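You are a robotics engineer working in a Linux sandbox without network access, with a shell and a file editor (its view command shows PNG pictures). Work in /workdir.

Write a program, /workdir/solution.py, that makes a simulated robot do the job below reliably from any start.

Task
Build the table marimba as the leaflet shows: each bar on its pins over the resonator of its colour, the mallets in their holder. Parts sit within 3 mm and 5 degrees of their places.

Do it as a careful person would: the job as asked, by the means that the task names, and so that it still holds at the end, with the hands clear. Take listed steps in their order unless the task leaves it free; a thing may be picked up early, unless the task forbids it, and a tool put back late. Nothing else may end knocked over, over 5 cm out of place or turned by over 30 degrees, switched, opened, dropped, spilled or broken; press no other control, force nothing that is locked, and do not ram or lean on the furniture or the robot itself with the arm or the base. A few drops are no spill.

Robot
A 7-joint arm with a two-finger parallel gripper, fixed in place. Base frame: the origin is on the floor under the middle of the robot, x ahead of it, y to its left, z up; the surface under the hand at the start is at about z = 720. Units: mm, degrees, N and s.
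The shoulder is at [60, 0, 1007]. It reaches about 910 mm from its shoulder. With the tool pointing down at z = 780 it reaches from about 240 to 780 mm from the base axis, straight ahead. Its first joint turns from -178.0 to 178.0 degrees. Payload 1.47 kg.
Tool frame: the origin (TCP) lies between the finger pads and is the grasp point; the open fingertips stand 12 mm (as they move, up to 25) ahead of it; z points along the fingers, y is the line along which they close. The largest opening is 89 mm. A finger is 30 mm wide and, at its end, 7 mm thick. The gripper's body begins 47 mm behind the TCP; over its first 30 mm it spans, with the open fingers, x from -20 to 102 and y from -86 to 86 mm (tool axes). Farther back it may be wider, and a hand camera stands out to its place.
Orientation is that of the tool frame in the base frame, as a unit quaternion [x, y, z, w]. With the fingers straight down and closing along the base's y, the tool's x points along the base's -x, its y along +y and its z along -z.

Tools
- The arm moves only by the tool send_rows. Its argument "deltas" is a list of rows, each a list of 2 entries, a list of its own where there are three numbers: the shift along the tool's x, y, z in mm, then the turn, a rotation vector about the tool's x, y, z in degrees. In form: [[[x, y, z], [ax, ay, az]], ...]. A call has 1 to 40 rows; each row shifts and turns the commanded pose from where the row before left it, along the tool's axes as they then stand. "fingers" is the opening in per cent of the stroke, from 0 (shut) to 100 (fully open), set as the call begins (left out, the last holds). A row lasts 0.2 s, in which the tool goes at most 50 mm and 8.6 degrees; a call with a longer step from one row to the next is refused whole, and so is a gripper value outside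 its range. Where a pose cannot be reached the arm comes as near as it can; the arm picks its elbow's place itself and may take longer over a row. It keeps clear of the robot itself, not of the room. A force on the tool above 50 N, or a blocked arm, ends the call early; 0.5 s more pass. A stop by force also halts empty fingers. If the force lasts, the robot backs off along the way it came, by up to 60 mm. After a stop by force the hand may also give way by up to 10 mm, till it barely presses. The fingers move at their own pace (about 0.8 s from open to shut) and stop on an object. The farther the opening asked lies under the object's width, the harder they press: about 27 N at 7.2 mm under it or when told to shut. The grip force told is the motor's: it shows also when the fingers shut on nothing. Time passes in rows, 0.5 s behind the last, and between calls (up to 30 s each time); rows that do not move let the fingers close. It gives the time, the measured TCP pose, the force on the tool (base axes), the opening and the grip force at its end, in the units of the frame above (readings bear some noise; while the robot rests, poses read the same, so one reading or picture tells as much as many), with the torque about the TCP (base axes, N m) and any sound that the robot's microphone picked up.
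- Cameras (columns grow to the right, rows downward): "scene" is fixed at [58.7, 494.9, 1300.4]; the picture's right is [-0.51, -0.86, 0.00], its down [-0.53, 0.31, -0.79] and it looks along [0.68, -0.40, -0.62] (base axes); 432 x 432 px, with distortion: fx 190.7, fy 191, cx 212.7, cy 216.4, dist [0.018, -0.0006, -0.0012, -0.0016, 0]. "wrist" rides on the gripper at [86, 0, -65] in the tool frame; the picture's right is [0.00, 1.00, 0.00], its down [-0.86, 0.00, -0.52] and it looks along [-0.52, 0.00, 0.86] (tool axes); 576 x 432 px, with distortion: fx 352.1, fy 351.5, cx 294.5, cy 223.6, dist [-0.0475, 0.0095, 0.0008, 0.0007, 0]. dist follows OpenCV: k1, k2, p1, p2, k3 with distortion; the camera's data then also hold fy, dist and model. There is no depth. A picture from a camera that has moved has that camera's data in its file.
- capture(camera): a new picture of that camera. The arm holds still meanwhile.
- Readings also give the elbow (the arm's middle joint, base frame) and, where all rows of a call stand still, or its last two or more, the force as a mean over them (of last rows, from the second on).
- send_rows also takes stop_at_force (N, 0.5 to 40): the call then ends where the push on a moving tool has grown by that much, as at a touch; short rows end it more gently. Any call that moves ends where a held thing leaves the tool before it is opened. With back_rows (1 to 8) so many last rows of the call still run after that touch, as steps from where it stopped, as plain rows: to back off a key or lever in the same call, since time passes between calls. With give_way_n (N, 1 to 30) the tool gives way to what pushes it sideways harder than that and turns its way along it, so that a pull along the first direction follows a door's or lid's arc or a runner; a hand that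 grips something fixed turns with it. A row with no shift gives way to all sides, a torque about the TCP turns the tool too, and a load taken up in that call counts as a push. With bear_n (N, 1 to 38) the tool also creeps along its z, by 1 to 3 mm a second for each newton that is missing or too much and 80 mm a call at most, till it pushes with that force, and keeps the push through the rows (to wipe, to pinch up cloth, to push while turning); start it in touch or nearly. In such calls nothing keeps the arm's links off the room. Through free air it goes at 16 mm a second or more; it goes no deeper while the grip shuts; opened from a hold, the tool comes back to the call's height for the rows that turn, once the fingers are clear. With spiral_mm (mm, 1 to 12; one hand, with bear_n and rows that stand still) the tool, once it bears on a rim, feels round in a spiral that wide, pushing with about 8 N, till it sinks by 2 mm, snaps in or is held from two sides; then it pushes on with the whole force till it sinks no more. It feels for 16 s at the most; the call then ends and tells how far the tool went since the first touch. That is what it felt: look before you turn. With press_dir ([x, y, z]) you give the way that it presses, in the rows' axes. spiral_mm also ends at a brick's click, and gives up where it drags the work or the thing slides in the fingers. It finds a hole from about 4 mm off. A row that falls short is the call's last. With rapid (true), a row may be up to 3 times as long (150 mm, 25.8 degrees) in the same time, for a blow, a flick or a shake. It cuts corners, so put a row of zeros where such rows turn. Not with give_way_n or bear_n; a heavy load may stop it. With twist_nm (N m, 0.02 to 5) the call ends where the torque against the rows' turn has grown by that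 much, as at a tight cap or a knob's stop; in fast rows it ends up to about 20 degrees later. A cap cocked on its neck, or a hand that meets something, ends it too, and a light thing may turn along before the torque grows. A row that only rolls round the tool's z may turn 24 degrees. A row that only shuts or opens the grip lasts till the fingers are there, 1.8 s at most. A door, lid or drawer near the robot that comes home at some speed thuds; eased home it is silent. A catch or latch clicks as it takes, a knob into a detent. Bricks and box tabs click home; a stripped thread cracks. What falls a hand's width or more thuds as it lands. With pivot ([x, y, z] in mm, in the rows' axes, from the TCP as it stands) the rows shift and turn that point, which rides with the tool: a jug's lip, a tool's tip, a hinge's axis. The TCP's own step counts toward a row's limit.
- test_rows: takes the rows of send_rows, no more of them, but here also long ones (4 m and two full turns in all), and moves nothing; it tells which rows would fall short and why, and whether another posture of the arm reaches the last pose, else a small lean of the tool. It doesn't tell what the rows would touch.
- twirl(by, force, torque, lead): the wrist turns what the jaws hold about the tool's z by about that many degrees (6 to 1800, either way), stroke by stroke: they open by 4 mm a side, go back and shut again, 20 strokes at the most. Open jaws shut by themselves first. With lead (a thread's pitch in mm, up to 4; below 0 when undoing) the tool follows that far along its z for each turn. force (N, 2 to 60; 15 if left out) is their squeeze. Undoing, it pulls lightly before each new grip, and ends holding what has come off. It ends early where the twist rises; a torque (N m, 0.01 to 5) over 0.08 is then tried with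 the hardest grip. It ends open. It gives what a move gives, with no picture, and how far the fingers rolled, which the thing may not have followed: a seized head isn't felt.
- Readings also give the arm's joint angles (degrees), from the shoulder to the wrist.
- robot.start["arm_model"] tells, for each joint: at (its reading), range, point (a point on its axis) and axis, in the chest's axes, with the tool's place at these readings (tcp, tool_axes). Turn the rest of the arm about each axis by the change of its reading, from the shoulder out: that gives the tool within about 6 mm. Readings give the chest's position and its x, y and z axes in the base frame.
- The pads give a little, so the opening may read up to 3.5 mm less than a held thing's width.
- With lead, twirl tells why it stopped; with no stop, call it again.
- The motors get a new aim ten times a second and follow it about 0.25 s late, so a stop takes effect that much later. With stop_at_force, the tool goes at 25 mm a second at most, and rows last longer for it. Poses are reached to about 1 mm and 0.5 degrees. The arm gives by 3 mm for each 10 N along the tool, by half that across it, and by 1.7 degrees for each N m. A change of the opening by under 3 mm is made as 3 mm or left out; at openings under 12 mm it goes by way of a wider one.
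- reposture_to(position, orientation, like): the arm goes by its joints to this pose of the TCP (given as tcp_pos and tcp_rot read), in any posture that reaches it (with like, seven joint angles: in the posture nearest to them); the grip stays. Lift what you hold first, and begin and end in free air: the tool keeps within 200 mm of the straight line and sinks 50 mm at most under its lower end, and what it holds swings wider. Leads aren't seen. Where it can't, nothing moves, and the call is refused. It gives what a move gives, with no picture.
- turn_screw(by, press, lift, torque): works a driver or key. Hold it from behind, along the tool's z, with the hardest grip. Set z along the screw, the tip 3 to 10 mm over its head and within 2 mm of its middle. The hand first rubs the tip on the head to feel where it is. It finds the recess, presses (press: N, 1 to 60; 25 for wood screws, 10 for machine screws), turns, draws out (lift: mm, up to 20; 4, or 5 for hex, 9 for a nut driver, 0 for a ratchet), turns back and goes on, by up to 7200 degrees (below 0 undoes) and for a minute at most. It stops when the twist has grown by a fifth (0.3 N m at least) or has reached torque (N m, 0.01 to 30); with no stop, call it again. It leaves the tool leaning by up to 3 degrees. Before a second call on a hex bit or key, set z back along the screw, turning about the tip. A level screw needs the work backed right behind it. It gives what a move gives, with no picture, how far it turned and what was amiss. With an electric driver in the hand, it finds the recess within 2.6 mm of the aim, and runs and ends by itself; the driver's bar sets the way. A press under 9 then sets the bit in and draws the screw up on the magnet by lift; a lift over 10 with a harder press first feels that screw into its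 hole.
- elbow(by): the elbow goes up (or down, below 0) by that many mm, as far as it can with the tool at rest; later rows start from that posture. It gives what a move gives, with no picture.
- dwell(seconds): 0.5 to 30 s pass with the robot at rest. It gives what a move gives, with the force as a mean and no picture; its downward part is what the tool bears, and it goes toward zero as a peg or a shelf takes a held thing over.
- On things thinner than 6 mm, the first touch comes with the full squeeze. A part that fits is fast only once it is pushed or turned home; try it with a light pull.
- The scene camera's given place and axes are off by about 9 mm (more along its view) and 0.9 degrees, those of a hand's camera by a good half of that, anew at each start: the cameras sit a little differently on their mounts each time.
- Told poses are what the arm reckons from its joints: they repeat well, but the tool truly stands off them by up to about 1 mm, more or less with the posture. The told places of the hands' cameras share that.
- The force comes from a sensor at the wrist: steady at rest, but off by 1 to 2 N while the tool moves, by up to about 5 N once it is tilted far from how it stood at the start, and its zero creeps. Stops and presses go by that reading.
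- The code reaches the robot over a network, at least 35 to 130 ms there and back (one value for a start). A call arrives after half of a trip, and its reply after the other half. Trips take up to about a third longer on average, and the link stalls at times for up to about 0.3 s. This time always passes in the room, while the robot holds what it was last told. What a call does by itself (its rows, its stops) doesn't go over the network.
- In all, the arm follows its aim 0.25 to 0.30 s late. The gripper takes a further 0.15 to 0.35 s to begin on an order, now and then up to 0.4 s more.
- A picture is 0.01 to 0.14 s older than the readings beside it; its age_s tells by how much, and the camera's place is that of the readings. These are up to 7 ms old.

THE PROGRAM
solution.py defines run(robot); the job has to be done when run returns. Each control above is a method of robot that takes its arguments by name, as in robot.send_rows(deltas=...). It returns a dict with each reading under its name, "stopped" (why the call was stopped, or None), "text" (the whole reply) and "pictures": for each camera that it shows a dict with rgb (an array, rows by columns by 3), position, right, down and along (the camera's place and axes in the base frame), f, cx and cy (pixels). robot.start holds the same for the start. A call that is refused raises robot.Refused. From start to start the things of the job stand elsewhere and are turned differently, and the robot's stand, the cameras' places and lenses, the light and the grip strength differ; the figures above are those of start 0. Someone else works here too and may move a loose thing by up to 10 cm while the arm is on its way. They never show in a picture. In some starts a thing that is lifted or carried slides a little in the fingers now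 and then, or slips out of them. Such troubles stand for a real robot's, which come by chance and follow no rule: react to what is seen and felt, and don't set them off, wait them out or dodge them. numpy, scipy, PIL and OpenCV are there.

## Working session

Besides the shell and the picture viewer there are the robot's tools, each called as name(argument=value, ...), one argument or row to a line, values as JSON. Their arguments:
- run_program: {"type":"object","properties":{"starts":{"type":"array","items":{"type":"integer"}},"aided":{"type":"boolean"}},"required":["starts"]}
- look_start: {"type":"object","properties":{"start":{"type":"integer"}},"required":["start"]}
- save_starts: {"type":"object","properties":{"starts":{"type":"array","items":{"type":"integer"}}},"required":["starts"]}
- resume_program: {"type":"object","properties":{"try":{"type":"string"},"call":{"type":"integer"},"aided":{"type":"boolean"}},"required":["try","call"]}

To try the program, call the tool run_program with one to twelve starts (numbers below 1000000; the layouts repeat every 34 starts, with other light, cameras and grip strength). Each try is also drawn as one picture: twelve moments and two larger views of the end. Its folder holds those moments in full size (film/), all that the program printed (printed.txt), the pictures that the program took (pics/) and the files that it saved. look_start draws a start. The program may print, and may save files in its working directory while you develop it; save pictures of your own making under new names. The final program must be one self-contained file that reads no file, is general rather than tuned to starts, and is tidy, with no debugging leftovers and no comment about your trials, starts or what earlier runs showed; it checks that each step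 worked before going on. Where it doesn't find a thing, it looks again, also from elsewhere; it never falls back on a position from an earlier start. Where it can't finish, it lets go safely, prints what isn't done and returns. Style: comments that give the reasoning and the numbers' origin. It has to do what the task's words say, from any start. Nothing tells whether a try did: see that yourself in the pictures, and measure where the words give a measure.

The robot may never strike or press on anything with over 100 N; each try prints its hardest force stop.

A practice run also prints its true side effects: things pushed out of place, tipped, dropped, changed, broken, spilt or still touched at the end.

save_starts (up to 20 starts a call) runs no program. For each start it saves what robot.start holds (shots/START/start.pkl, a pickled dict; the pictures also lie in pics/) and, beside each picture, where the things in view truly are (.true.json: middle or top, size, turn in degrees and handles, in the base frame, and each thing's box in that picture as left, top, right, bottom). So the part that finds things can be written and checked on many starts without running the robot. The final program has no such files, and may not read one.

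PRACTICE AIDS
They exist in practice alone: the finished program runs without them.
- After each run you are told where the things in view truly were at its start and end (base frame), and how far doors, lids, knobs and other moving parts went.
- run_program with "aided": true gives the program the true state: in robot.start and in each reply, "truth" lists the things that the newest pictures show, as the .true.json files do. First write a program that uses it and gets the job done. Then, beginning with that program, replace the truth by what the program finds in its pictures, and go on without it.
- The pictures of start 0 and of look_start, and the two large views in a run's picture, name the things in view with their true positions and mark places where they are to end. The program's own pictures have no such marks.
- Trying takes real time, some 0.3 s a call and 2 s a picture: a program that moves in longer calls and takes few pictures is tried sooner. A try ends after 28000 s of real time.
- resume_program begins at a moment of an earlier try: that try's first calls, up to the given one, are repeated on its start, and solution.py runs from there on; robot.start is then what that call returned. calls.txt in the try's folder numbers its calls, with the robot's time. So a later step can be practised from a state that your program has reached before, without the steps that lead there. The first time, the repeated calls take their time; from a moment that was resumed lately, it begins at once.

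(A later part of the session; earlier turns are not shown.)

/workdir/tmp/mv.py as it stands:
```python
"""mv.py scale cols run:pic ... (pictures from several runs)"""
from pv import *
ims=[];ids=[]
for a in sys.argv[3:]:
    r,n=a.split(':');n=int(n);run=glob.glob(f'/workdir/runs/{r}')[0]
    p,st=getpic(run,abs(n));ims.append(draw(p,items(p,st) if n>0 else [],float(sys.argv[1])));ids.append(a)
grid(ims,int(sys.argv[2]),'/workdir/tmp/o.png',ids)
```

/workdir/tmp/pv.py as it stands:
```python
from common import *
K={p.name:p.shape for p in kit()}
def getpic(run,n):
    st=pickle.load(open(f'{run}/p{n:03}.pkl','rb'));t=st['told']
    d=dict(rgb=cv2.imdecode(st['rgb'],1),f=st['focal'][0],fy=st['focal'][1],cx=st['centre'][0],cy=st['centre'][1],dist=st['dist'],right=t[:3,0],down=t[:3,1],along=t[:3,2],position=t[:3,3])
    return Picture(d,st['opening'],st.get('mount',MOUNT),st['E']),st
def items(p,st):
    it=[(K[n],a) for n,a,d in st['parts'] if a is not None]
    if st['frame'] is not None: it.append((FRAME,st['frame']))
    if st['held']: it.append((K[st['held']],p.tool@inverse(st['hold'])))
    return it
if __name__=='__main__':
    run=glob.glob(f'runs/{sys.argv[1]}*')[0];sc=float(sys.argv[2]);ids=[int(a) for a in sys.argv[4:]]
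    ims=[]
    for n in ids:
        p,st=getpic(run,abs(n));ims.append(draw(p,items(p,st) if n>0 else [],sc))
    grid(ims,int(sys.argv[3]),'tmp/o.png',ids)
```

run_program(
  starts=[161,162,163,164,165,166,167,168,169,170,171,172],
)

```text
start 161: the program ran to its end; ended at 729 s after 430 calls; force stops 0; side effects: none; picture: runs/050_start161/film.png
truly, at the start (base frame, mm): red resonator middle [590.0, 310.0, 781.0], turned -90.0 degrees; red marimba bar middle [443.0, -300.0, 742.0], turned -90.0 degrees; orange resonator middle [590.0, -245.0, 777.0], turned -90.0 degrees; orange marimba bar middle [443.0, 255.0, 742.0], turned -90.0 degrees; yellow resonator middle [654.0, 393.0, 773.0], turned 148.0 degrees; yellow marimba bar middle [491.0, 494.0, 726.0], turned -94.0 degrees; green resonator middle [590.0, -355.0, 769.0], turned -90.0 degrees; green marimba bar middle [443.0, -245.0, 742.0], turned -90.0 degrees; teal resonator middle [683.0, 315.0, 765.0], turned -41.0 degrees; teal marimba bar middle [381.0, 462.0, 734.0], turned -5.0 degrees; blue resonator middle [653.0, -266.0, 761.0], turned -156.0 degrees; blue marimba bar middle [372.0, -386.0, 735.0], turned 65.0 degrees; purple resonator middle [590.0, 365.0, 757.0], turned -90.0 degrees; purple marimba bar middle [445.0, 339.0, 742.0], turned -120.0 degrees; inlaid front panel middle [451.0, 10.0, 753.0], turned -90.0 degrees; pin rail middle [407.0, 10.0, 745.0], turned -90.0 degrees
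truly, at the end (base frame, mm): red resonator middle [576.0, 150.0, 805.0], turned 0.0 degrees; red marimba bar middle [575.0, 150.0, 870.0], turned -90.0 degrees; orange resonator middle [576.0, 105.0, 809.0], turned 0.0 degrees; orange marimba bar middle [575.0, 105.0, 870.0], turned -90.0 degrees; yellow resonator middle [575.0, 60.0, 813.0], turned -180.0 degrees; yellow marimba bar middle [576.0, 61.0, 870.0], turned -90.0 degrees; green resonator middle [576.0, 15.0, 817.0], turned 90.0 degrees; green marimba bar middle [576.0, 16.0, 870.0], turned -90.0 degrees; teal resonator middle [576.0, -30.0, 821.0], turned -180.0 degrees; teal marimba bar middle [575.0, -30.0, 870.0], turned -90.0 degrees; blue resonator middle [575.0, -75.0, 825.0], turned 180.0 degrees; blue marimba bar middle [576.0, -75.0, 870.0], turned 90.0 degrees; purple resonator middle [575.0, -120.0, 829.0], turned 180.0 degrees; purple marimba bar middle [575.0, -120.0, 870.0], turned -90.0 degrees; inlaid front panel middle [509.0, 14.0, 820.0], turned -90.0 degrees; pin rail middle [535.0, 15.0, 866.0], turned 93.0 degrees
teal bar: the fingers met something on their way to the teal bar
The marimba is built.

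start 162: the program ran to its end; ended at 819 s after 473 calls; force stops 0; side effects: none; picture: runs/050_start162/film.png
truly, at the start (base frame, mm): red resonator middle [540.0, 410.0, 781.0], turned -90.0 degrees; red marimba bar middle [393.0, -200.0, 742.0], turned -90.0 degrees; orange resonator middle [603.0, -167.0, 777.0], turned -104.0 degrees; orange marimba bar middle [393.0, 355.0, 742.0], turned -90.0 degrees; yellow resonator middle [540.0, 520.0, 773.0], turned -90.0 degrees; yellow marimba bar middle [393.0, 465.0, 742.0], turned -90.0 degrees; green resonator middle [613.0, -224.0, 769.0], turned 143.0 degrees; green marimba bar middle [393.0, -145.0, 742.0], turned -90.0 degrees; teal resonator middle [603.0, 371.0, 765.0], turned 36.0 degrees; teal marimba bar middle [455.0, 564.0, 737.0], turned -20.0 degrees; blue resonator middle [494.0, -261.0, 761.0], turned 88.0 degrees; blue marimba bar middle [393.0, -255.0, 742.0], turned -90.0 degrees; purple resonator middle [615.0, 528.0, 757.0], turned 53.0 degrees; purple marimba bar middle [345.0, 417.0, 742.0], turned -89.0 degrees; inlaid front panel middle [401.0, 110.0, 753.0], turned -90.0 degrees; pin rail middle [357.0, 110.0, 745.0], turned -90.0 degrees
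truly, at the end (base frame, mm): red resonator middle [525.0, 250.0, 805.0], turned -90.0 degrees; red marimba bar middle [525.0, 250.0, 870.0], turned -90.0 degrees; orange resonator middle [525.0, 205.0, 809.0], turned 90.0 degrees; orange marimba bar middle [525.0, 205.0, 870.0], turned -90.0 degrees; yellow resonator middle [525.0, 160.0, 813.0], turned -90.0 degrees; yellow marimba bar middle [526.0, 161.0, 870.0], turned -90.0 degrees; green resonator middle [525.0, 115.0, 817.0], turned -90.0 degrees; green marimba bar middle [526.0, 115.0, 870.0], turned -90.0 degrees; teal resonator middle [525.0, 70.0, 821.0], turned -179.0 degrees; teal marimba bar middle [525.0, 70.0, 870.0], turned -90.0 degrees; blue resonator middle [525.0, 25.0, 825.0], turned 90.0 degrees; blue marimba bar middle [526.0, 25.0, 870.0], turned -90.0 degrees; purple resonator middle [525.0, -20.0, 829.0], turned 90.0 degrees; purple marimba bar middle [526.0, -20.0, 870.0], turned -90.0 degrees; inlaid front panel middle [459.0, 115.0, 820.0], turned 90.0 degrees; pin rail middle [565.0, 116.0, 866.0], turned -93.0 degrees
teal resonator: the teal resonator slipped out of the fingers
teal resonator: the teal resonator slipped out of the fingers
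panel: the panel slipped out of the fingers
The marimba is built.

start 163: the program ran to its end; ended at 751 s after 432 calls; force stops 0; side effects: none; picture: runs/050_start163/film.png
truly, at the start (base frame, mm): red resonator middle [507.0, 209.0, 748.0], turned 1.0 degrees; red marimba bar middle [343.0, -300.0, 742.0], turned -90.0 degrees; orange resonator middle [542.0, -250.0, 777.0], turned -129.0 degrees; orange marimba bar middle [343.0, 255.0, 742.0], turned -90.0 degrees; yellow resonator middle [568.0, 431.0, 773.0], turned 172.0 degrees; yellow marimba bar middle [335.0, 490.0, 726.0], turned -101.0 degrees; green resonator middle [449.0, -365.0, 769.0], turned 43.0 degrees; green marimba bar middle [343.0, -245.0, 742.0], turned -90.0 degrees; teal resonator middle [553.0, 284.0, 765.0], turned -7.0 degrees; teal marimba bar middle [343.0, 420.0, 742.0], turned -90.0 degrees; blue resonator middle [534.0, -325.0, 761.0], turned -179.0 degrees; blue marimba bar middle [343.0, -355.0, 742.0], turned -90.0 degrees; purple resonator middle [490.0, 365.0, 757.0], turned -90.0 degrees; purple marimba bar middle [292.0, 345.0, 742.0], turned -110.0 degrees; inlaid front panel middle [351.0, 10.0, 753.0], turned -90.0 degrees; pin rail middle [307.0, 10.0, 745.0], turned -90.0 degrees
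truly, at the end (base frame, mm): red resonator middle [475.0, 150.0, 805.0], turned -90.0 degrees; red marimba bar middle [476.0, 150.0, 870.0], turned -90.0 degrees; orange resonator middle [475.0, 104.0, 809.0], turned -90.0 degrees; orange marimba bar middle [476.0, 105.0, 870.0], turned -90.0 degrees; yellow marimba bar middle [476.0, 60.0, 870.0], turned -90.0 degrees; green resonator middle [475.0, 14.0, 817.0], turned -91.0 degrees; green marimba bar middle [476.0, 15.0, 870.0], turned -90.0 degrees; teal resonator middle [475.0, -31.0, 821.0], turned -90.0 degrees; teal marimba bar middle [476.0, -30.0, 870.0], turned -90.0 degrees; blue resonator middle [475.0, -76.0, 825.0], turned 180.0 degrees; blue marimba bar middle [476.0, -75.0, 870.0], turned -90.0 degrees; purple resonator middle [475.0, -120.0, 829.0], turned 180.0 degrees; purple marimba bar middle [477.0, -121.0, 870.0], turned -90.0 degrees; inlaid front panel middle [409.0, 14.0, 820.0], turned -90.0 degrees; pin rail middle [515.0, 15.0, 866.0], turned -93.0 degrees; marimba mallet middle [501.0, -183.0, 857.0], turned -91.0 degrees
The marimba is built.

start 164: the program ran to its end; ended at 794 s after 443 calls; force stops 0; side effects: none; picture: runs/050_start164/film.png
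truly, at the start (base frame, mm): red resonator middle [590.0, 360.0, 781.0], turned -90.0 degrees; red marimba bar middle [443.0, -250.0, 742.0], turned -90.0 degrees; orange resonator middle [656.0, -237.0, 777.0], turned -42.0 degrees; orange marimba bar middle [443.0, 305.0, 742.0], turned -90.0 degrees; yellow resonator middle [590.0, 470.0, 773.0], turned -90.0 degrees; yellow marimba bar middle [443.0, 415.0, 742.0], turned -90.0 degrees; green resonator middle [642.0, -312.0, 769.0], turned -46.0 degrees; green marimba bar middle [443.0, -195.0, 742.0], turned -90.0 degrees; teal resonator middle [646.0, 318.0, 765.0], turned 95.0 degrees; teal marimba bar middle [413.0, 530.0, 731.0], turned 74.0 degrees; blue resonator middle [590.0, -250.0, 761.0], turned -90.0 degrees; blue marimba bar middle [443.0, -305.0, 742.0], turned -90.0 degrees; purple resonator middle [643.0, 496.0, 757.0], turned 140.0 degrees; purple marimba bar middle [443.0, 360.0, 742.0], turned -90.0 degrees; inlaid front panel middle [451.0, 60.0, 753.0], turned -90.0 degrees; pin rail middle [407.0, 60.0, 745.0], turned -90.0 degrees
truly, at the end (base frame, mm): red marimba bar middle [576.0, 200.0, 870.0], turned -90.0 degrees; orange resonator middle [575.0, 155.0, 809.0], turned 90.0 degrees; orange marimba bar middle [575.0, 155.0, 870.0], turned -90.0 degrees; yellow resonator middle [575.0, 110.0, 813.0], turned 0.0 degrees; yellow marimba bar middle [575.0, 111.0, 870.0], turned -90.0 degrees; green resonator middle [575.0, 65.0, 817.0], turned 0.0 degrees; green marimba bar middle [576.0, 66.0, 870.0], turned -90.0 degrees; teal resonator middle [575.0, 20.0, 821.0], turned 90.0 degrees; teal marimba bar middle [577.0, 21.0, 870.0], turned 90.0 degrees; blue resonator middle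 [575.0, -25.0, 825.0], turned -180.0 degrees; blue marimba bar middle [576.0, -25.0, 870.0], turned -90.0 degrees; purple resonator middle [575.0, -70.0, 829.0], turned 0.0 degrees; purple marimba bar middle [574.0, -70.0, 870.0], turned -90.0 degrees; inlaid front panel middle [509.0, 65.0, 820.0], turned -90.0 degrees; pin rail middle [535.0, 66.0, 866.0], turned -87.0 degrees; marimba mallet middle [550.0, -130.0, 857.0], turned 29.0 degrees
rail: the rail slipped out of the fingers
rail: the rail slipped out of the fingers
teal bar: the teal bar slipped out of the fingers
The marimba is built.

start 165: the program ran to its end; ended at 755 s after 449 calls; force stops 0; side effects: none; picture: runs/050_start165/film.png
truly, at the start (base frame, mm): red resonator middle [613.0, 233.0, 772.0], turned -56.0 degrees; red marimba bar middle [443.0, -350.0, 742.0], turned -90.0 degrees; orange resonator middle [642.0, -291.0, 777.0], turned -17.0 degrees; orange marimba bar middle [374.0, 194.0, 739.0], turned 92.0 degrees; yellow resonator middle [653.0, 399.0, 773.0], turned -33.0 degrees; yellow marimba bar middle [443.0, 315.0, 742.0], turned -90.0 degrees; green resonator middle [527.0, -406.0, 769.0], turned -151.0 degrees; green marimba bar middle [443.0, -295.0, 742.0], turned -90.0 degrees; teal resonator middle [649.0, 195.0, 765.0], turned -107.0 degrees; teal marimba bar middle [372.0, 427.0, 736.0], turned -134.0 degrees; blue resonator middle [651.0, -369.0, 761.0], turned 137.0 degrees; blue marimba bar middle [422.0, -432.0, 740.0], turned 67.0 degrees; purple resonator middle [713.0, 136.0, 737.0], turned -94.0 degrees; purple marimba bar middle [443.0, 260.0, 742.0], turned -90.0 degrees; inlaid front panel middle [451.0, -40.0, 753.0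], turned -90.0 degrees; pin rail middle [407.0, -40.0, 745.0], turned -90.0 degrees
truly, at the end (base frame, mm): red resonator middle [576.0, 99.0, 805.0], turned 0.0 degrees; red marimba bar middle [576.0, 100.0, 870.0], turned -90.0 degrees; orange resonator middle [576.0, 55.0, 809.0], turned 90.0 degrees; orange marimba bar middle [575.0, 55.0, 870.0], turned 90.0 degrees; yellow marimba bar middle [576.0, 10.0, 870.0], turned -90.0 degrees; green resonator middle [575.0, -35.0, 817.0], turned 180.0 degrees; green marimba bar middle [576.0, -36.0, 870.0], turned -90.0 degrees; teal resonator middle [575.0, -80.0, 821.0], turned 90.0 degrees; teal marimba bar middle [576.0, -80.0, 870.0], turned 90.0 degrees; blue resonator middle [576.0, -126.0, 825.0], turned 90.0 degrees; blue marimba bar middle [576.0, -126.0, 870.0], turned -90.0 degrees; purple resonator middle [575.0, -170.0, 829.0], turned 90.0 degrees; purple marimba bar middle [576.0, -170.0, 870.0], turned -90.0 degrees; inlaid front panel middle [510.0, -35.0, 820.0], turned -90.0 degrees; pin rail middle [535.0, -35.0, 866.0], turned -87.0 degrees; marimba mallet middle [601.0, -230.0, 857.0], turned -90.0 degrees
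The marimba is built.

start 166: the program ran to its end; ended at 1179 s after 659 calls; force stops 0; side effects: none; picture: runs/050_start166/film.png
truly, at the start (base frame, mm): red resonator middle [640.0, 230.0, 743.0], turned -45.0 degrees; red marimba bar middle [443.0, -300.0, 742.0], turned -90.0 degrees; orange resonator middle [444.0, -386.0, 777.0], turned -31.0 degrees; orange marimba bar middle [443.0, 255.0, 742.0], turned -90.0 degrees; yellow resonator middle [590.0, 420.0, 773.0], turned -90.0 degrees; yellow marimba bar middle [509.0, 432.0, 735.0], turned 8.0 degrees; green resonator middle [348.0, -361.0, 769.0], turned 81.0 degrees; green marimba bar middle [443.0, -245.0, 742.0], turned -90.0 degrees; teal resonator middle [641.0, 328.0, 765.0], turned -43.0 degrees; teal marimba bar middle [404.0, 490.0, 731.0], turned 124.0 degrees; blue resonator middle [590.0, -300.0, 761.0], turned -90.0 degrees; blue marimba bar middle [660.0, -334.0, 735.0], turned -169.0 degrees; purple resonator middle [659.0, 388.0, 757.0], turned -164.0 degrees; purple marimba bar middle [443.0, 310.0, 742.0], turned -90.0 degrees; inlaid front panel middle [451.0, 10.0, 753.0], turned -90.0 degrees; pin rail middle [407.0, 10.0, 745.0], turned -90.0 degrees
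truly, at the end (base frame, mm): red resonator middle [574.0, 149.0, 805.0], turned 0.0 degrees; red marimba bar middle [575.0, 149.0, 870.0], turned -90.0 degrees; orange marimba bar middle [575.0, 104.0, 870.0], turned -90.0 degrees; yellow marimba bar middle [575.0, 60.0, 870.0], turned -90.0 degrees; green resonator middle [575.0, 15.0, 817.0], turned -180.0 degrees; green marimba bar middle [576.0, 14.0, 870.0], turned -90.0 degrees; teal resonator middle [575.0, -30.0, 821.0], turned -180.0 degrees; teal marimba bar middle [576.0, -31.0, 870.0], turned 90.0 degrees; blue resonator middle [576.0, -76.0, 825.0], turned -180.0 degrees; blue marimba bar middle [575.0, -75.0, 870.0], turned -90.0 degrees; purple resonator middle [576.0, -120.0, 829.0], turned 90.0 degrees; purple marimba bar middle [575.0, -121.0, 870.0], turned -90.0 degrees; inlaid front panel middle [509.0, 15.0, 820.0], turned -90.0 degrees; pin rail middle [615.0, 15.0, 866.0], turned -93.0 degrees; marimba mallet middle [602.0, -181.0, 857.0], turned -88.0 degrees; pin rail middle [536.0, 14.0, 866.0], turned -86.0 degrees
red resonator: the red resonator did not stay in its place
orange resonator: the orange resonator did not stay in its place
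yellow resonator: it has left its place
green resonator: it has left its place
teal resonator: it has left its place
yellow resonator: the yellow resonator did not stay in its place
green resonator: the green resonator did not stay in its place
teal resonator: the teal resonator did not stay in its place
The marimba is built.

start 167: the program ran to its end; ended at 673 s after 406 calls; force stops 0; side effects: none; picture: runs/050_start167/film.png
truly, at the start (base frame, mm): red resonator middle [540.0, 210.0, 781.0], turned -90.0 degrees; red marimba bar middle [393.0, -400.0, 742.0], turned -90.0 degrees; orange resonator middle [540.0, -345.0, 777.0], turned -90.0 degrees; orange marimba bar middle [393.0, 155.0, 742.0], turned -90.0 degrees; yellow resonator middle [612.0, 295.0, 773.0], turned 54.0 degrees; yellow marimba bar middle [393.0, 265.0, 742.0], turned -90.0 degrees; green resonator middle [601.0, -452.0, 769.0], turned -70.0 degrees; green marimba bar middle [393.0, -345.0, 742.0], turned -90.0 degrees; teal resonator middle [609.0, 156.0, 765.0], turned -24.0 degrees; teal marimba bar middle [405.0, 347.0, 740.0], turned -69.0 degrees; blue resonator middle [597.0, -380.0, 761.0], turned 100.0 degrees; blue marimba bar middle [378.0, -460.0, 742.0], turned -71.0 degrees; purple resonator middle [540.0, 265.0, 757.0], turned -90.0 degrees; purple marimba bar middle [335.0, 214.0, 741.0], turned 91.0 degrees; inlaid front panel middle [401.0, -90.0, 753.0], turned -90.0 degrees; pin rail middle [357.0, -90.0, 745.0], turned -90.0 degrees
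truly, at the end (base frame, mm): red marimba bar middle [526.0, 50.0, 870.0], turned -90.0 degrees; orange resonator middle [525.0, 5.0, 809.0], turned 0.0 degrees; orange marimba bar middle [525.0, 5.0, 870.0], turned -90.0 degrees; yellow resonator middle [525.0, -40.0, 813.0], turned -90.0 degrees; yellow marimba bar middle [526.0, -40.0, 870.0], turned -90.0 degrees; green resonator middle [525.0, -86.0, 817.0], turned -180.0 degrees; green marimba bar middle [525.0, -85.0, 870.0], turned -90.0 degrees; teal resonator middle [525.0, -130.0, 821.0], turned 180.0 degrees; teal marimba bar middle [526.0, -131.0, 870.0], turned -90.0 degrees; blue resonator middle [525.0, -175.0, 825.0], turned 90.0 degrees; blue marimba bar middle [525.0, -176.0, 870.0], turned -90.0 degrees; purple resonator middle [525.0, -221.0, 829.0], turned 180.0 degrees; purple marimba bar middle [525.0, -220.0, 870.0], turned 90.0 degrees; inlaid front panel middle [459.0, -86.0, 820.0], turned -90.0 degrees; pin rail middle [565.0, -85.0, 866.0], turned 86.0 degrees; marimba mallet middle [549.0, -280.0, 857.0], turned -94.0 degrees
The marimba is built.

start 168: the program ran to its end; ended at 753 s after 442 calls; force stops 0; side effects: none; picture: runs/050_start168/film.png
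truly, at the start (base frame, mm): red resonator middle [678.0, 325.0, 743.0], turned -105.0 degrees; red marimba bar middle [443.0, -250.0, 742.0], turned -90.0 degrees; orange resonator middle [331.0, -194.0, 768.0], turned -117.0 degrees; orange marimba bar middle [443.0, 293.0, 742.0], turned 100.0 degrees; yellow resonator middle [590.0, 470.0, 773.0], turned -90.0 degrees; yellow marimba bar middle [370.0, 537.0, 726.0], turned -61.0 degrees; green resonator middle [634.0, -330.0, 769.0], turned -169.0 degrees; green marimba bar middle [443.0, -195.0, 742.0], turned -90.0 degrees; teal resonator middle [590.0, 305.0, 765.0], turned -90.0 degrees; teal marimba bar middle [531.0, 521.0, 733.0], turned -14.0 degrees; blue resonator middle [662.0, -226.0, 761.0], turned 3.0 degrees; blue marimba bar middle [353.0, -314.0, 736.0], turned -109.0 degrees; purple resonator middle [677.0, 465.0, 757.0], turned 61.0 degrees; purple marimba bar middle [443.0, 360.0, 742.0], turned -90.0 degrees; inlaid front panel middle [451.0, 60.0, 753.0], turned -90.0 degrees; pin rail middle [407.0, 60.0, 745.0], turned -90.0 degrees
truly, at the end (base frame, mm): red marimba bar middle [575.0, 200.0, 870.0], turned -90.0 degrees; orange marimba bar middle [575.0, 155.0, 870.0], turned 90.0 degrees; yellow marimba bar middle [575.0, 110.0, 870.0], turned -90.0 degrees; green resonator middle [575.0, 65.0, 817.0], turned -90.0 degrees; green marimba bar middle [575.0, 65.0, 870.0], turned -90.0 degrees; teal resonator middle [575.0, 20.0, 821.0], turned -90.0 degrees; teal marimba bar middle [576.0, 20.0, 870.0], turned -90.0 degrees; blue resonator middle [575.0, -26.0, 825.0], turned -90.0 degrees; blue marimba bar middle [576.0, -26.0, 870.0], turned -90.0 degrees; purple resonator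 middle [575.0, -70.0, 829.0], turned -90.0 degrees; purple marimba bar middle [576.0, -70.0, 870.0], turned -90.0 degrees; inlaid front panel middle [509.0, 65.0, 820.0], turned -90.0 degrees; pin rail middle [615.0, 64.0, 866.0], turned -93.0 degrees; marimba mallet middle [601.0, -131.0, 857.0], turned -61.0 degrees; pin rail middle [535.0, 65.0, 866.0], turned -87.0 degrees; marimba mallet middle [550.0, -130.0, 857.0], turned 3.0 degrees
red resonator: the fingers met something on their way to the red resonator
The marimba is built.

start 169: the program ran to its end; ended at 740 s after 428 calls; force stops 0; side effects: none; picture: runs/050_start169/film.png
truly, at the start (base frame, mm): red resonator middle [590.0, 260.0, 781.0], turned -90.0 degrees; red marimba bar middle [443.0, -350.0, 742.0], turned -90.0 degrees; orange resonator middle [590.0, -295.0, 777.0], turned -90.0 degrees; orange marimba bar middle [443.0, 205.0, 742.0], turned -90.0 degrees; yellow resonator middle [677.0, 367.0, 773.0], turned -31.0 degrees; yellow marimba bar middle [443.0, 315.0, 742.0], turned -90.0 degrees; green resonator middle [649.0, -381.0, 769.0], turned 89.0 degrees; green marimba bar middle [443.0, -295.0, 742.0], turned -90.0 degrees; teal resonator middle [664.0, 208.0, 765.0], turned 76.0 degrees; teal marimba bar middle [451.0, 441.0, 731.0], turned -45.0 degrees; blue resonator middle [590.0, -350.0, 761.0], turned -90.0 degrees; blue marimba bar middle [443.0, -405.0, 742.0], turned -90.0 degrees; purple resonator middle [590.0, 315.0, 757.0], turned -90.0 degrees; purple marimba bar middle [443.0, 260.0, 742.0], turned -90.0 degrees; inlaid front panel middle [451.0, -40.0, 753.0], turned -90.0 degrees; pin rail middle [407.0, -40.0, 745.0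], turned -90.0 degrees
truly, at the end (base frame, mm): red resonator middle [575.0, 100.0, 805.0], turned 0.0 degrees; red marimba bar middle [576.0, 100.0, 870.0], turned -90.0 degrees; orange resonator middle [575.0, 55.0, 809.0], turned 0.0 degrees; orange marimba bar middle [575.0, 55.0, 870.0], turned -90.0 degrees; yellow marimba bar middle [574.0, 10.0, 870.0], turned -90.0 degrees; green resonator middle [576.0, -35.0, 817.0], turned 0.0 degrees; green marimba bar middle [576.0, -35.0, 870.0], turned -90.0 degrees; teal resonator middle [575.0, -80.0, 821.0], turned -90.0 degrees; teal marimba bar middle [575.0, -80.0, 870.0], turned -90.0 degrees; blue resonator middle [575.0, -125.0, 825.0], turned 180.0 degrees; blue marimba bar middle [576.0, -126.0, 870.0], turned -90.0 degrees; purple resonator middle [575.0, -170.0, 829.0], turned -180.0 degrees; purple marimba bar middle [575.0, -170.0, 870.0], turned -90.0 degrees; inlaid front panel middle [509.0, -34.0, 820.0], turned -90.0 degrees; pin rail middle [615.0, -36.0, 866.0], turned 86.0 degrees; marimba mallet middle [601.0, -234.0, 857.0], turned -33.0 degrees
The marimba is built.

start 170: the program ran to its end; ended at 934 s after 524 calls; force stops 0; side effects: none; picture: runs/050_start170/film.png
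truly, at the start (base frame, mm): red resonator middle [713.0, 320.0, 743.0], turned -8.0 degrees; red marimba bar middle [493.0, -300.0, 742.0], turned -90.0 degrees; orange resonator middle [640.0, -245.0, 777.0], turned -90.0 degrees; orange marimba bar middle [493.0, 255.0, 742.0], turned -90.0 degrees; yellow resonator middle [728.0, 406.0, 773.0], turned -159.0 degrees; yellow marimba bar middle [493.0, 365.0, 742.0], turned -90.0 degrees; green resonator middle [679.0, -363.0, 769.0], turned 180.0 degrees; green marimba bar middle [493.0, -245.0, 742.0], turned -90.0 degrees; teal resonator middle [681.0, 233.0, 765.0], turned -103.0 degrees; teal marimba bar middle [414.0, 454.0, 737.0], turned 59.0 degrees; blue resonator middle [713.0, -261.0, 761.0], turned -30.0 degrees; blue marimba bar middle [480.0, -385.0, 740.0], turned -96.0 degrees; purple resonator middle [640.0, 365.0, 757.0], turned -90.0 degrees; purple marimba bar middle [493.0, 310.0, 742.0], turned -90.0 degrees; inlaid front panel middle [501.0, 10.0, 753.0], turned -90.0 degrees; pin rail middle [457.0, 10.0, 745.0], turned -90.0 degrees
truly, at the end (base frame, mm): red resonator middle [626.0, 150.0, 805.0], turned 0.0 degrees; red marimba bar middle [626.0, 149.0, 870.0], turned -89.0 degrees; orange resonator middle [626.0, 106.0, 809.0], turned 0.0 degrees; orange marimba bar middle [626.0, 106.0, 870.0], turned -90.0 degrees; yellow marimba bar middle [626.0, 61.0, 870.0], turned -90.0 degrees; green resonator middle [625.0, 15.0, 817.0], turned 0.0 degrees; green marimba bar middle [626.0, 15.0, 870.0], turned -90.0 degrees; teal resonator middle [625.0, -29.0, 821.0], turned 90.0 degrees; teal marimba bar middle [625.0, -29.0, 870.0], turned -90.0 degrees; blue resonator middle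 [625.0, -75.0, 825.0], turned -90.0 degrees; blue marimba bar middle [626.0, -75.0, 870.0], turned 90.0 degrees; purple resonator middle [625.0, -120.0, 829.0], turned 180.0 degrees; purple marimba bar middle [625.0, -120.0, 870.0], turned -90.0 degrees; inlaid front panel middle [559.0, 16.0, 820.0], turned -90.0 degrees; pin rail middle [586.0, 14.0, 866.0], turned -87.0 degrees; marimba mallet middle [603.0, -184.0, 857.0], turned -32.0 degrees
panel: the panel slipped out of the fingers
panel: the panel slipped out of the fingers
rail: the rail slipped out of the fingers
rail: the rail slipped out of the fingers
purple bar: the purple bar slipped out of the fingers
The marimba is built.

start 171: the program ran to its end; ended at 728 s after 426 calls; force stops 0; side effects: none; picture: runs/050_start171/film.png
truly, at the start (base frame, mm): red resonator middle [639.0, 258.0, 743.0], turned 164.0 degrees; red marimba bar middle [393.0, -350.0, 742.0], turned -90.0 degrees; orange resonator middle [603.0, -357.0, 777.0], turned 167.0 degrees; orange marimba bar middle [393.0, 205.0, 742.0], turned -90.0 degrees; yellow resonator middle [540.0, 370.0, 773.0], turned -90.0 degrees; yellow marimba bar middle [402.0, 439.0, 726.0], turned -84.0 degrees; green resonator middle [489.0, -411.0, 769.0], turned -22.0 degrees; green marimba bar middle [393.0, -295.0, 742.0], turned -90.0 degrees; teal resonator middle [594.0, 198.0, 765.0], turned 12.0 degrees; teal marimba bar middle [393.0, 370.0, 742.0], turned -90.0 degrees; blue resonator middle [606.0, -293.0, 761.0], turned 70.0 degrees; blue marimba bar middle [393.0, -405.0, 742.0], turned -90.0 degrees; purple resonator middle [616.0, 399.0, 757.0], turned 41.0 degrees; purple marimba bar middle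 [398.0, 278.0, 742.0], turned -87.0 degrees; inlaid front panel middle [401.0, -40.0, 753.0], turned -90.0 degrees; pin rail middle [357.0, -40.0, 745.0], turned -90.0 degrees
truly, at the end (base frame, mm): red resonator middle [526.0, 100.0, 805.0], turned 0.0 degrees; red marimba bar middle [525.0, 100.0, 870.0], turned -90.0 degrees; orange marimba bar middle [525.0, 55.0, 870.0], turned -90.0 degrees; yellow resonator middle [525.0, 10.0, 813.0], turned 0.0 degrees; yellow marimba bar middle [526.0, 11.0, 870.0], turned -90.0 degrees; green resonator middle [526.0, -35.0, 817.0], turned 180.0 degrees; green marimba bar middle [526.0, -35.0, 870.0], turned -90.0 degrees; teal resonator middle [526.0, -80.0, 821.0], turned 180.0 degrees; teal marimba bar middle [525.0, -80.0, 870.0], turned -90.0 degrees; blue resonator middle [526.0, -125.0, 825.0], turned 0.0 degrees; blue marimba bar middle [525.0, -125.0, 870.0], turned -90.0 degrees; purple resonator middle [525.0, -170.0, 829.0], turned -90.0 degrees; purple marimba bar middle [525.0, -170.0, 870.0], turned -90.0 degrees; inlaid front panel middle [459.0, -35.0, 820.0], turned -90.0 degrees; pin rail middle [565.0, -35.0, 866.0], turned 87.0 degrees; marimba mallet middle [551.0, -231.0, 857.0], turned -90.0 degrees
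The marimba is built.

start 172: the program ran to its end; ended at 734 s after 427 calls; force stops 0; side effects: none; picture: runs/050_start172/film.png
truly, at the start (base frame, mm): red resonator middle [686.0, 303.0, 742.0], turned 75.0 degrees; red marimba bar middle [443.0, -300.0, 742.0], turned -90.0 degrees; orange resonator middle [651.0, -254.0, 777.0], turned 63.0 degrees; orange marimba bar middle [443.0, 255.0, 742.0], turned -90.0 degrees; yellow resonator middle [641.0, 386.0, 773.0], turned -118.0 degrees; yellow marimba bar middle [370.0, 404.0, 738.0], turned -106.0 degrees; green resonator middle [590.0, -355.0, 769.0], turned -90.0 degrees; green marimba bar middle [443.0, -245.0, 742.0], turned -90.0 degrees; teal resonator middle [662.0, 239.0, 765.0], turned 55.0 degrees; teal marimba bar middle [543.0, 489.0, 731.0], turned -113.0 degrees; blue resonator middle [664.0, -362.0, 761.0], turned -153.0 degrees; blue marimba bar middle [443.0, -355.0, 742.0], turned -90.0 degrees; purple resonator middle [661.0, 451.0, 757.0], turned -157.0 degrees; purple marimba bar middle [443.0, 310.0, 742.0], turned -90.0 degrees; inlaid front panel middle [451.0, 10.0, 753.0], turned -90.0 degrees; pin rail middle [407.0, 10.0, 745.0], turned -90.0 degrees
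truly, at the end (base frame, mm): red resonator middle [575.0, 150.0, 805.0], turned 0.0 degrees; red marimba bar middle [575.0, 150.0, 870.0], turned -90.0 degrees; orange resonator middle [575.0, 105.0, 809.0], turned 180.0 degrees; orange marimba bar middle [574.0, 105.0, 870.0], turned -90.0 degrees; yellow marimba bar middle [575.0, 60.0, 870.0], turned -90.0 degrees; green resonator middle [575.0, 15.0, 817.0], turned 90.0 degrees; green marimba bar middle [575.0, 16.0, 870.0], turned -90.0 degrees; teal resonator middle [575.0, -30.0, 821.0], turned -90.0 degrees; teal marimba bar middle [576.0, -30.0, 870.0], turned -90.0 degrees; blue resonator middle [575.0, -75.0, 825.0], turned 90.0 degrees; blue marimba bar middle [576.0, -76.0, 870.0], turned -90.0 degrees; purple resonator middle [575.0, -120.0, 829.0], turned 90.0 degrees; purple marimba bar middle [575.0, -120.0, 870.0], turned -90.0 degrees; inlaid front panel middle [510.0, 16.0, 820.0], turned -90.0 degrees; pin rail middle [615.0, 16.0, 866.0], turned -93.0 degrees; marimba mallet middle [601.0, -181.0, 857.0], turned -89.0 degrees
The marimba is built.
```

```bash
cd /workdir; grep -v "swing" runs/050_start166/log.txt | grep -v "lowered\|approach: moved\|took:\|held: change" | cut -c1-135 | sed 's/ lag .*//' | head -150
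```

```text
[4]   pic 1
[8]   pic 2
[11]   pic 3
[12]   pic 4
[15]   pic 5
[19]   pic 6
[22]   pic 7
[24]   pic 8
[28]   pic 9
[28] frame [574.34  14.72 719.3 ] [ 0.    0.   -0.11] E [-0.66 -2.03 -0.56 -0.03 -0.17 -0.02] leaflet [721.8  127.56 724.67]
[28]   located; missing ['orange resonator']
[28] YELLOW RESONATOR [590. 419. 819.] cost 1.7 w32/46 tilt 0/0 drop 0 final True hold [ 0.    0.   15.92]
[63]   pic 10
[63]   located; missing ['orange resonator']
[77]   pic 11
[87]   pic 12
[87]   sits yellow resonator 1 edges 0.95 n 76 [ 0.11  0.54  0.01 -0.01  0.02  0.16]
[87] GREEN RESONATOR [ 346. -361.  809.] cost 1.8 w32/46 tilt 0/0 drop 0 final True hold [ 0.    0.   15.92]
[96]   pic 13
[96]   located; missing ['orange resonator']
[109]   pic 14
[118]   pic 15
[118]   sits green resonator 1 edges 0.94 n 61 [ 0.06  0.33 -0.    0.    0.   -0.32]
[118] TEAL RESONATOR [641. 328. 801.] cost 1.6 w32/46 tilt 0/0 drop 0 final True hold [ 0.    0.   15.92]
[126]   pic 16
[126]   located; missing ['orange resonator']
[141]   pic 17
[150]   pic 18
[150]   sits teal resonator 1 edges 0.94 n 61 [ 0.05 -0.26  0.01  0.   -0.    0.1 ]
[150] BLUE RESONATOR [ 589. -300.  793.] cost 1.5 w32/46 tilt 0/0 drop 0 final True hold [ 0.    0.   15.92]
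[158]   pic 19
[158]   located; missing ['orange resonator']
[173]   pic 20
[182]   pic 21
[182]   sits blue resonator 1 edges 0.94 n 61 [ 0.03 -0.01  0.01  0.01  0.    0.14]
[182] PURPLE RESONATOR [659. 387. 785.] cost 1.9 w32/46 tilt 0/0 drop 0 final True hold [ 7.    0.   15.92]
[189]   pic 22
[189]   located; missing ['orange resonator']
[202]   pic 23
[211]   pic 24
[211]   sits purple resonator 1 edges 0.94 n 58 [-0.06 -0.14  0.    0.01  0.   -0.08]
[211] RED RESONATOR [603. 193. 745.] cost 1.9 w26/40 tilt 12/12 drop 0 final False hold [-23.62   0.   -69.77]
[218]   pic 25
[218]   located; missing ['orange resonator']
[231]   pic 26
[239]   pic 27
[239]   located; missing ['orange resonator']
[239] RED RESONATOR [316. 495. 736.] cost 2.0 w26/40 tilt 8/8 drop 0 final False hold [-18.93   0.   -55.16]
[249]   pic 28
[249]   located; missing ['orange resonator']
[249] RED RESONATOR [331. 539. 736.] cost 1.9 w26/40 tilt 8/8 drop 0 final False hold [-18.93   0.   -55.16]
[254]   pic 29
[254]   located; missing ['orange resonator']
[267]   pic 30
[276]   pic 31
[276]   located; missing ['orange resonator']
[276] RED RESONATOR [495. 535. 736.] cost 9.0 w32/39 tilt 48/40 drop 10 final True hold [-21.38   0.     8.59]
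[284]   pic 32
[284]   located; missing ['orange resonator']
[296]   pic 33
[298]   pic 34
[298]   FRAME 1 [0. 0. 0.] total [ 0.13 -0.04 -0.06]
[309]   pic 35
[309]   FRAME 1 [0. 0. 0.] total [ 0.13 -0.04 -0.06]
[309]   NOT SITTING red resonator 1 edges 0.29 n 58 [0. 0. 0. 0. 0. 0.]
[312]   pic 36
[315]   pic 37
[320]   pic 38
[320]   FRAME 3 [-1.99 -0.78 -0.35] total [-1.86 -0.82 -0.41]
[320]   NOT SITTING red resonator 3 edges 0.37 n 164 [ 1.16  0.79  0.   -0.   -0.    0.35]
[320]   ! put the red resonator did not stay in its place
[326]   pic 39
[329]   pic 40
[331]   pic 41
[334]   pic 42
[338]   pic 43
[340]   pic 44
[344]   pic 45
[347]   pic 46
[347]   located; missing []
[347] ORANGE RESONATOR [ 443. -385.  825.] cost 2.1 w32/46 tilt 0/0 drop 0 final True hold [ 0.    0.   15.92]
[360]   pic 47
[373]   pic 48
[373]   FRAME 1 [0. 0. 0.] total [-1.86 -0.82 -0.41]
[384]   PRESS () {'give_way_n': 2} [572.26 104.   878.3 ] F [-1.0, 0.5, 5.2]
[388]   pic 49
[388]   FRAME 1 [0. 0. 0.] total [-1.86 -0.82 -0.41]
[388]   NOT SITTING orange resonator 1 edges 0.16 n 58 [0. 0. 0. 0. 0. 0.]
[391]   pic 50
[394]   pic 51
[399]   pic 52
[399]   FRAME 3 [ 2.62 -1.15  0.01] total [ 0.76 -1.98 -0.4 ]
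[399]   NOT SITTING orange resonator 3 edges 0.38 n 171 [-2.61  1.15  0.    0.    0.   -0.01]
[399]   ! put the orange resonator did not stay in its place
[403]   pic 53
[407]   pic 54
[411]   pic 55
[411]   NOT SITTING yellow resonator 3 edges 0.53 n 170 [ 0.11  0.54  0.01 -0.01  0.02  0.16]
[411]   NOT SITTING green resonator 3 edges 0.53 n 211 [ 0.07  0.33 -0.    0.    0.   -0.32]
[411]   NOT SITTING teal resonator 3 edges 0.42 n 207 [ 0.05 -0.26  0.01  0.   -0.    0.1 ]
[411]   sits blue resonator 3 edges 0.78 n 127 [ 1.38  0.42  0.03  0.   -0.   -0.8 ]
[411]   sits purple resonator 3 edges 0.93 n 68 [ 0.99  0.25  0.    0.    0.   -0.62]
[417]   pic 56
[422]   pic 57
[422]   located; missing []
[422] YELLOW RESONATOR [577.  56. 861.] cost 2.2 w32/46 tilt 0/0 drop 0 final True hold [ 0.    0.   15.92]
[429]   pic 58
[429]   located; missing ['red resonator']
[436]   closed gently 32.1 [576.68  55.4  876.9 ] F [-0.3, 0.0, 0.9]
[442]   drew up 80 32.1 [576.48  55.4  958.1 ] F [0.2, -0.1, 0.3]
[446]   pic 59
[456]   PRESS () {'give_way_n': 2} [576.69  57.41 877.1 ] F [-0.6, 0.3, 5.1]
[459]   pic 60
[459]   NOT SITTING yellow resonator 1 edges 0.26 n 58 [-0.25 -0.26  0.    0.    0.   -0.04]
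[461]   pic 61
[465]   pic 62
[469]   pic 63
[469]   NOT SITTING yellow resonator 3 edges 0.47 n 167 [-0.26  0.04  0.   -0.    0.    0.  ]
[469]   ! put the yellow resonator did not stay in its place
[469] GREEN RESONATOR [576.  11. 861.] cost 2.0 w32/46 tilt 0/0 drop 0 final True hold [ 0.    0.   15.92]
[476]   pic 64
[476]   located; missing ['red resonator', 'yellow resonator']
[484]   closed gently 32.1 [576.16  11.1  876.  ] F [-0.1, 0.2, 0.8]
[490]   drew up 72 32.1 [576.36  10.9  948.3 ] F [-0.1, 0.2, -0.3]
[493]   pic 65
[504]   PRESS () {'give_way_n': 2} [575.35  12.01 876.3 ] F [0.6, 0.7, 3.5]
[507]   pic 66
[507]   NOT SITTING green resonator 1 edges 0.52 n 58 [-0.09 -0.32  0.    0.    0.   -0.04]
[511]   pic 67
[515]   pic 68
[520]   pic 69
[520]   NOT SITTING green resonator 3 edges 0.61 n 206 [-0.24  0.37  0.   -0.   -0.    0.02]
[520]   ! put the green resonator did not stay in its place
[524]   pic 70
[527]   pic 71
[532]   pic 72
[532]   NOT SITTING teal resonator 3 edges 0.62 n 203 [ 0.91 -3.01  2.64 -0.   -0.   -0.04]
[532] TEAL RESONATOR [576. -35. 859.] cost 1.7 w32/46 tilt 0/0 drop 0 final True hold [ 0.    0.   15.92]
[537]   pic 73
[537]   located; missing ['red resonator', 'yellow resonator', 'green resonator']
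[545]   closed gently 32.1 [576.44 -32.96 875.2 ] F [0.1, 0.2, 0.6]
[550]   drew up 64 32.1 [576.24 -33.46 940.2 ] F [0.2, 0.1, 0.0]
[553]   pic 74
[562]   PRESS () {'give_way_n': 2} [575.64 -31.36 875.6 ] F [0.6, 0.0, 3.5]
[565]   pic 75
[565]   NOT SITTING teal resonator 1 edges 0.44 n 58 [-0.57 -0.17  0.    0.    0.   -0.01]
[571]   pic 76
[574]   pic 77
[579]   pic 78
[579]   NOT SITTING teal resonator 3 edges 0.46 n 212 [ 0.04  0.28  0.   -0.   -0.    0.01]
```

```bash
cd /workdir; export OMP_NUM_THREADS=1 OPENBLAS_NUM_THREADS=1; grep -v "swing" runs/050_start166/log.txt | awk '{t=substr($1,2)+0} t>=276 && t<=310' | cut -c1-170;  grep -v "swing\|  pic" runs/050_start166/log.txt | awk '{t=substr($1,2)+0} t>=579 && t<=800' | grep -v "approach: moved\|took:\|held: change" | cut -c1-135 | head -50; python tmp/mv.py 1 2 050_start166:24 050_start166:33 050_start166:35 050_start166:36
```

```text
[276]   pic 31 lag [-0.23  0.16 -0.84  0.09 -0.07  0.08] q [ 51.  59.   4.  52.   4.  64. -56.]
[276]   located; missing ['orange resonator']
[276] RED RESONATOR [495. 535. 736.] cost 9.0 w32/39 tilt 48/40 drop 10 final True hold [-21.38   0.     8.59]
[284]   pic 32 lag [-0.22  0.39  0.44  0.03 -0.02 -0.09] q [  30.   42.    7.   94.   62.   48. -118.]
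[284]   located; missing ['orange resonator']
[284]   approach: moved [-0.43  0.1   0.   -0.   -0.   -0.05]
[291]   took: width 32.1 27.2 F [-0.1, 0.1, -0.4]
[296]   pic 33 lag [ 0.13 -0.22  0.16 -0.17 -0.02  0.23] q [ 34.  30.  -0.  69. -34. 104. -58.]
[296]   held: change [-0.21 -0.24 -0.22 -0.11 -0.03  0.06] edges 0.89 paint 0.70 n 62
[298]   pic 34 lag [-0.16 -0.32 -0.08 -0.13 -0.1   0.29] q [ 32.  30.   0.  80. -33.  94. -52.]
[298]   held: change [ 0.04 -0.05 -0.03  0.   -0.03  0.01] edges 0.86 paint 0.73 n 62
[298]   FRAME 1 [0. 0. 0.] total [ 0.13 -0.04 -0.06]
[305]   lowered [-0.19 -0.48 12.79 -0.01 -0.19 -0.22] F [-0.9, -1.1, 0.4] T [-0.06, -0.02, 0.01]
[309]   pic 35 lag [-0.44  1.04  0.07  0.02 -0.2  -0.11] q [ 32.  31.   1.  82. -33.  92. -50.]
[309]   FRAME 1 [0. 0. 0.] total [ 0.13 -0.04 -0.06]
[309]   NOT SITTING red resonator 1 edges 0.29 n 58 [0. 0. 0. 0. 0. 0.]
[579]   NOT SITTING teal resonator 3 edges 0.46 n 212 [ 0.04  0.28  0.   -0.   -0.    0.01]
[579]   ! put the teal resonator did not stay in its place
[588]   located; missing ['teal resonator']
[588] RED RESONATOR [578. 146. 864.] cost 2.3 w32/46 tilt 0/0 drop 0 final True hold [ 0.    7.   15.92]
[599]   located; missing []
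[608]   closed gently 32.1 [578.04 151.96 878.5 ] F [0.3, 0.4, 0.6]
[615]   drew up 96 32.1 [577.84 151.96 974.7 ] F [-0.1, 0.4, 0.2]
[618]   FRAME 1 [0. 0. 0.] total [ 1.48 -2.1  -0.4 ]
[624]   lowered [ 0.67 -0.05  7.99 -0.25 -0.1   0.29] F [0.0, 0.0, 0.9] T [0.0, -0.01, 0.0]
[628]   PRESS () {'give_way_n': 2} [576.14 154.36 877.6 ] F [-0.9, 0.3, 4.4]
[628]   NOT IN [-1.13  0.45  7.19 -0.33 -0.34  0.21]
[635]   drew up 98 32.1 [576.84 152.76 974.6 ] F [0.3, 0.1, -0.2]
[636]   FRAME 1 [0. 0. 0.] total [ 1.48 -2.1  -0.4 ]
[643]   lowered [-0.64  0.17  7.69  0.14 -0.02  0.17] F [0.1, -0.7, 0.9] T [-0.02, 0.04, -0.02]
[647]   PRESS () {'give_way_n': 2} [572.64 155.06 876.4 ] F [-0.6, 0.8, 3.4]
[664]   PRESS () {'spiral_mm': 3} [573.04 153.86 871.5 ] F [2.8, 1.6, 7.5]
[668]   FRAME 1 [-1.72  1.14  0.11] total [-0.23 -0.96 -0.28]
[668]   sits red resonator 1 edges 0.94 n 61 [-1.56 -0.05 -0.   -0.01  0.    0.34]
[668] ORANGE RESONATOR [577. 103. 865.] cost 2.2 w32/46 tilt 0/0 drop 0 final True hold [ 0.    0.   15.92]
[673]   located; missing ['teal resonator']
[673] ORANGE RESONATOR [574.  97. 856.] cost 2.9 w32/46 tilt 1/10 drop 0 final True hold [-11.22   0.    17.32]
[675]   located; missing ['teal resonator']
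[683]   closed gently 32.1 [574.51 105.15 874.5 ] F [0.1, 0.0, 0.6]
[689]   drew up 88 32.1 [574.51 106.05 964.1 ] F [-0.2, 0.5, 0.1]
[701]   lowered [-0.1   0.53  0.8  -0.11 -0.01  0.09] F [-0.4, 0.1, 1.1] T [-0.02, 0.02, -0.01]
[704]   sits orange resonator 1 edges 0.94 n 58 [ 0.4   0.09 -0.   -0.    0.    0.55]
[715]   sits blue resonator 3 edges 0.97 n 123 [ 0.91 -0.36  0.04  0.01 -0.   -0.26]
[715]   sits purple resonator 3 edges 0.93 n 68 [ 0.75  0.31  0.    0.    0.   -0.4 ]
[715]   sits red resonator 3 edges 0.95 n 168 [-0.29 -0.07  0.08  0.04  0.01  0.06]
[715]   sits orange resonator 3 edges 0.96 n 163 [0.63 0.52 0.06 0.04 0.02 0.17]
[715] YELLOW RESONATOR [577.  57. 862.] cost 2.2 w32/46 tilt 0/0 drop 0 final True hold [ 7.    0.   15.92]
[720]   located; missing ['teal resonator']
[728]   closed gently 32.1 [574.92  65.77 874.2 ] F [-0.1, 0.2, 0.7]
[734]   drew up 80 32.1 [574.82  65.67 955.8 ] F [0.4, 0.5, 0.4]
[744]   lowered [ 0.27 -0.07  1.4   0.12 -0.07  0.  ] F [0.3, -0.1, 1.0] T [0.01, 0.08, -0.01]
[747]   sits yellow resonator 1 edges 0.94 n 58 [-0.19  0.66  0.01  0.   -0.    0.57]
[760]   sits green resonator 3 edges 0.97 n 213 [-0.23  0.41  0.04  0.01  0.01 -0.09]
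[768]   located; missing []
[779]   sits teal resonator 3 edges 0.93 n 193 [ 0.47  0.38  0.05 -0.01 -0.    0.04]
[790]   sits yellow resonator 3 edges 0.96 n 181 [0.12 0.36 0.01 0.01 0.01 0.58]
[790]   sits green resonator 3 edges 0.97 n 213 [-0.03  0.41  0.02  0.    0.01 -0.16]
[790]   sits teal resonator 3 edges 0.96 n 197 [ 0.46  0.42  0.03 -0.   -0.01  0.04]
[790]   sits blue resonator 3 edges 0.97 n 124 [ 0.82 -0.37  0.03  0.   -0.   -0.41]
[790]   sits purple resonator 3 edges 0.93 n 68 [ 0.66  0.3   0.    0.   -0.   -0.38]
[790]   sits red resonator 3 edges 0.97 n 168 [-0.11 -0.07  0.06  0.04  0.03  0.02]
[790]   sits orange resonator 3 edges 0.96 n 163 [0.7  0.5  0.04 0.02 0.02 0.  ]
[790] PANEL [450.  10. 752.] cost 1.0 w6/20 tilt 10/10 drop 0 final True hold [ 4.35  0.   24.65]
```

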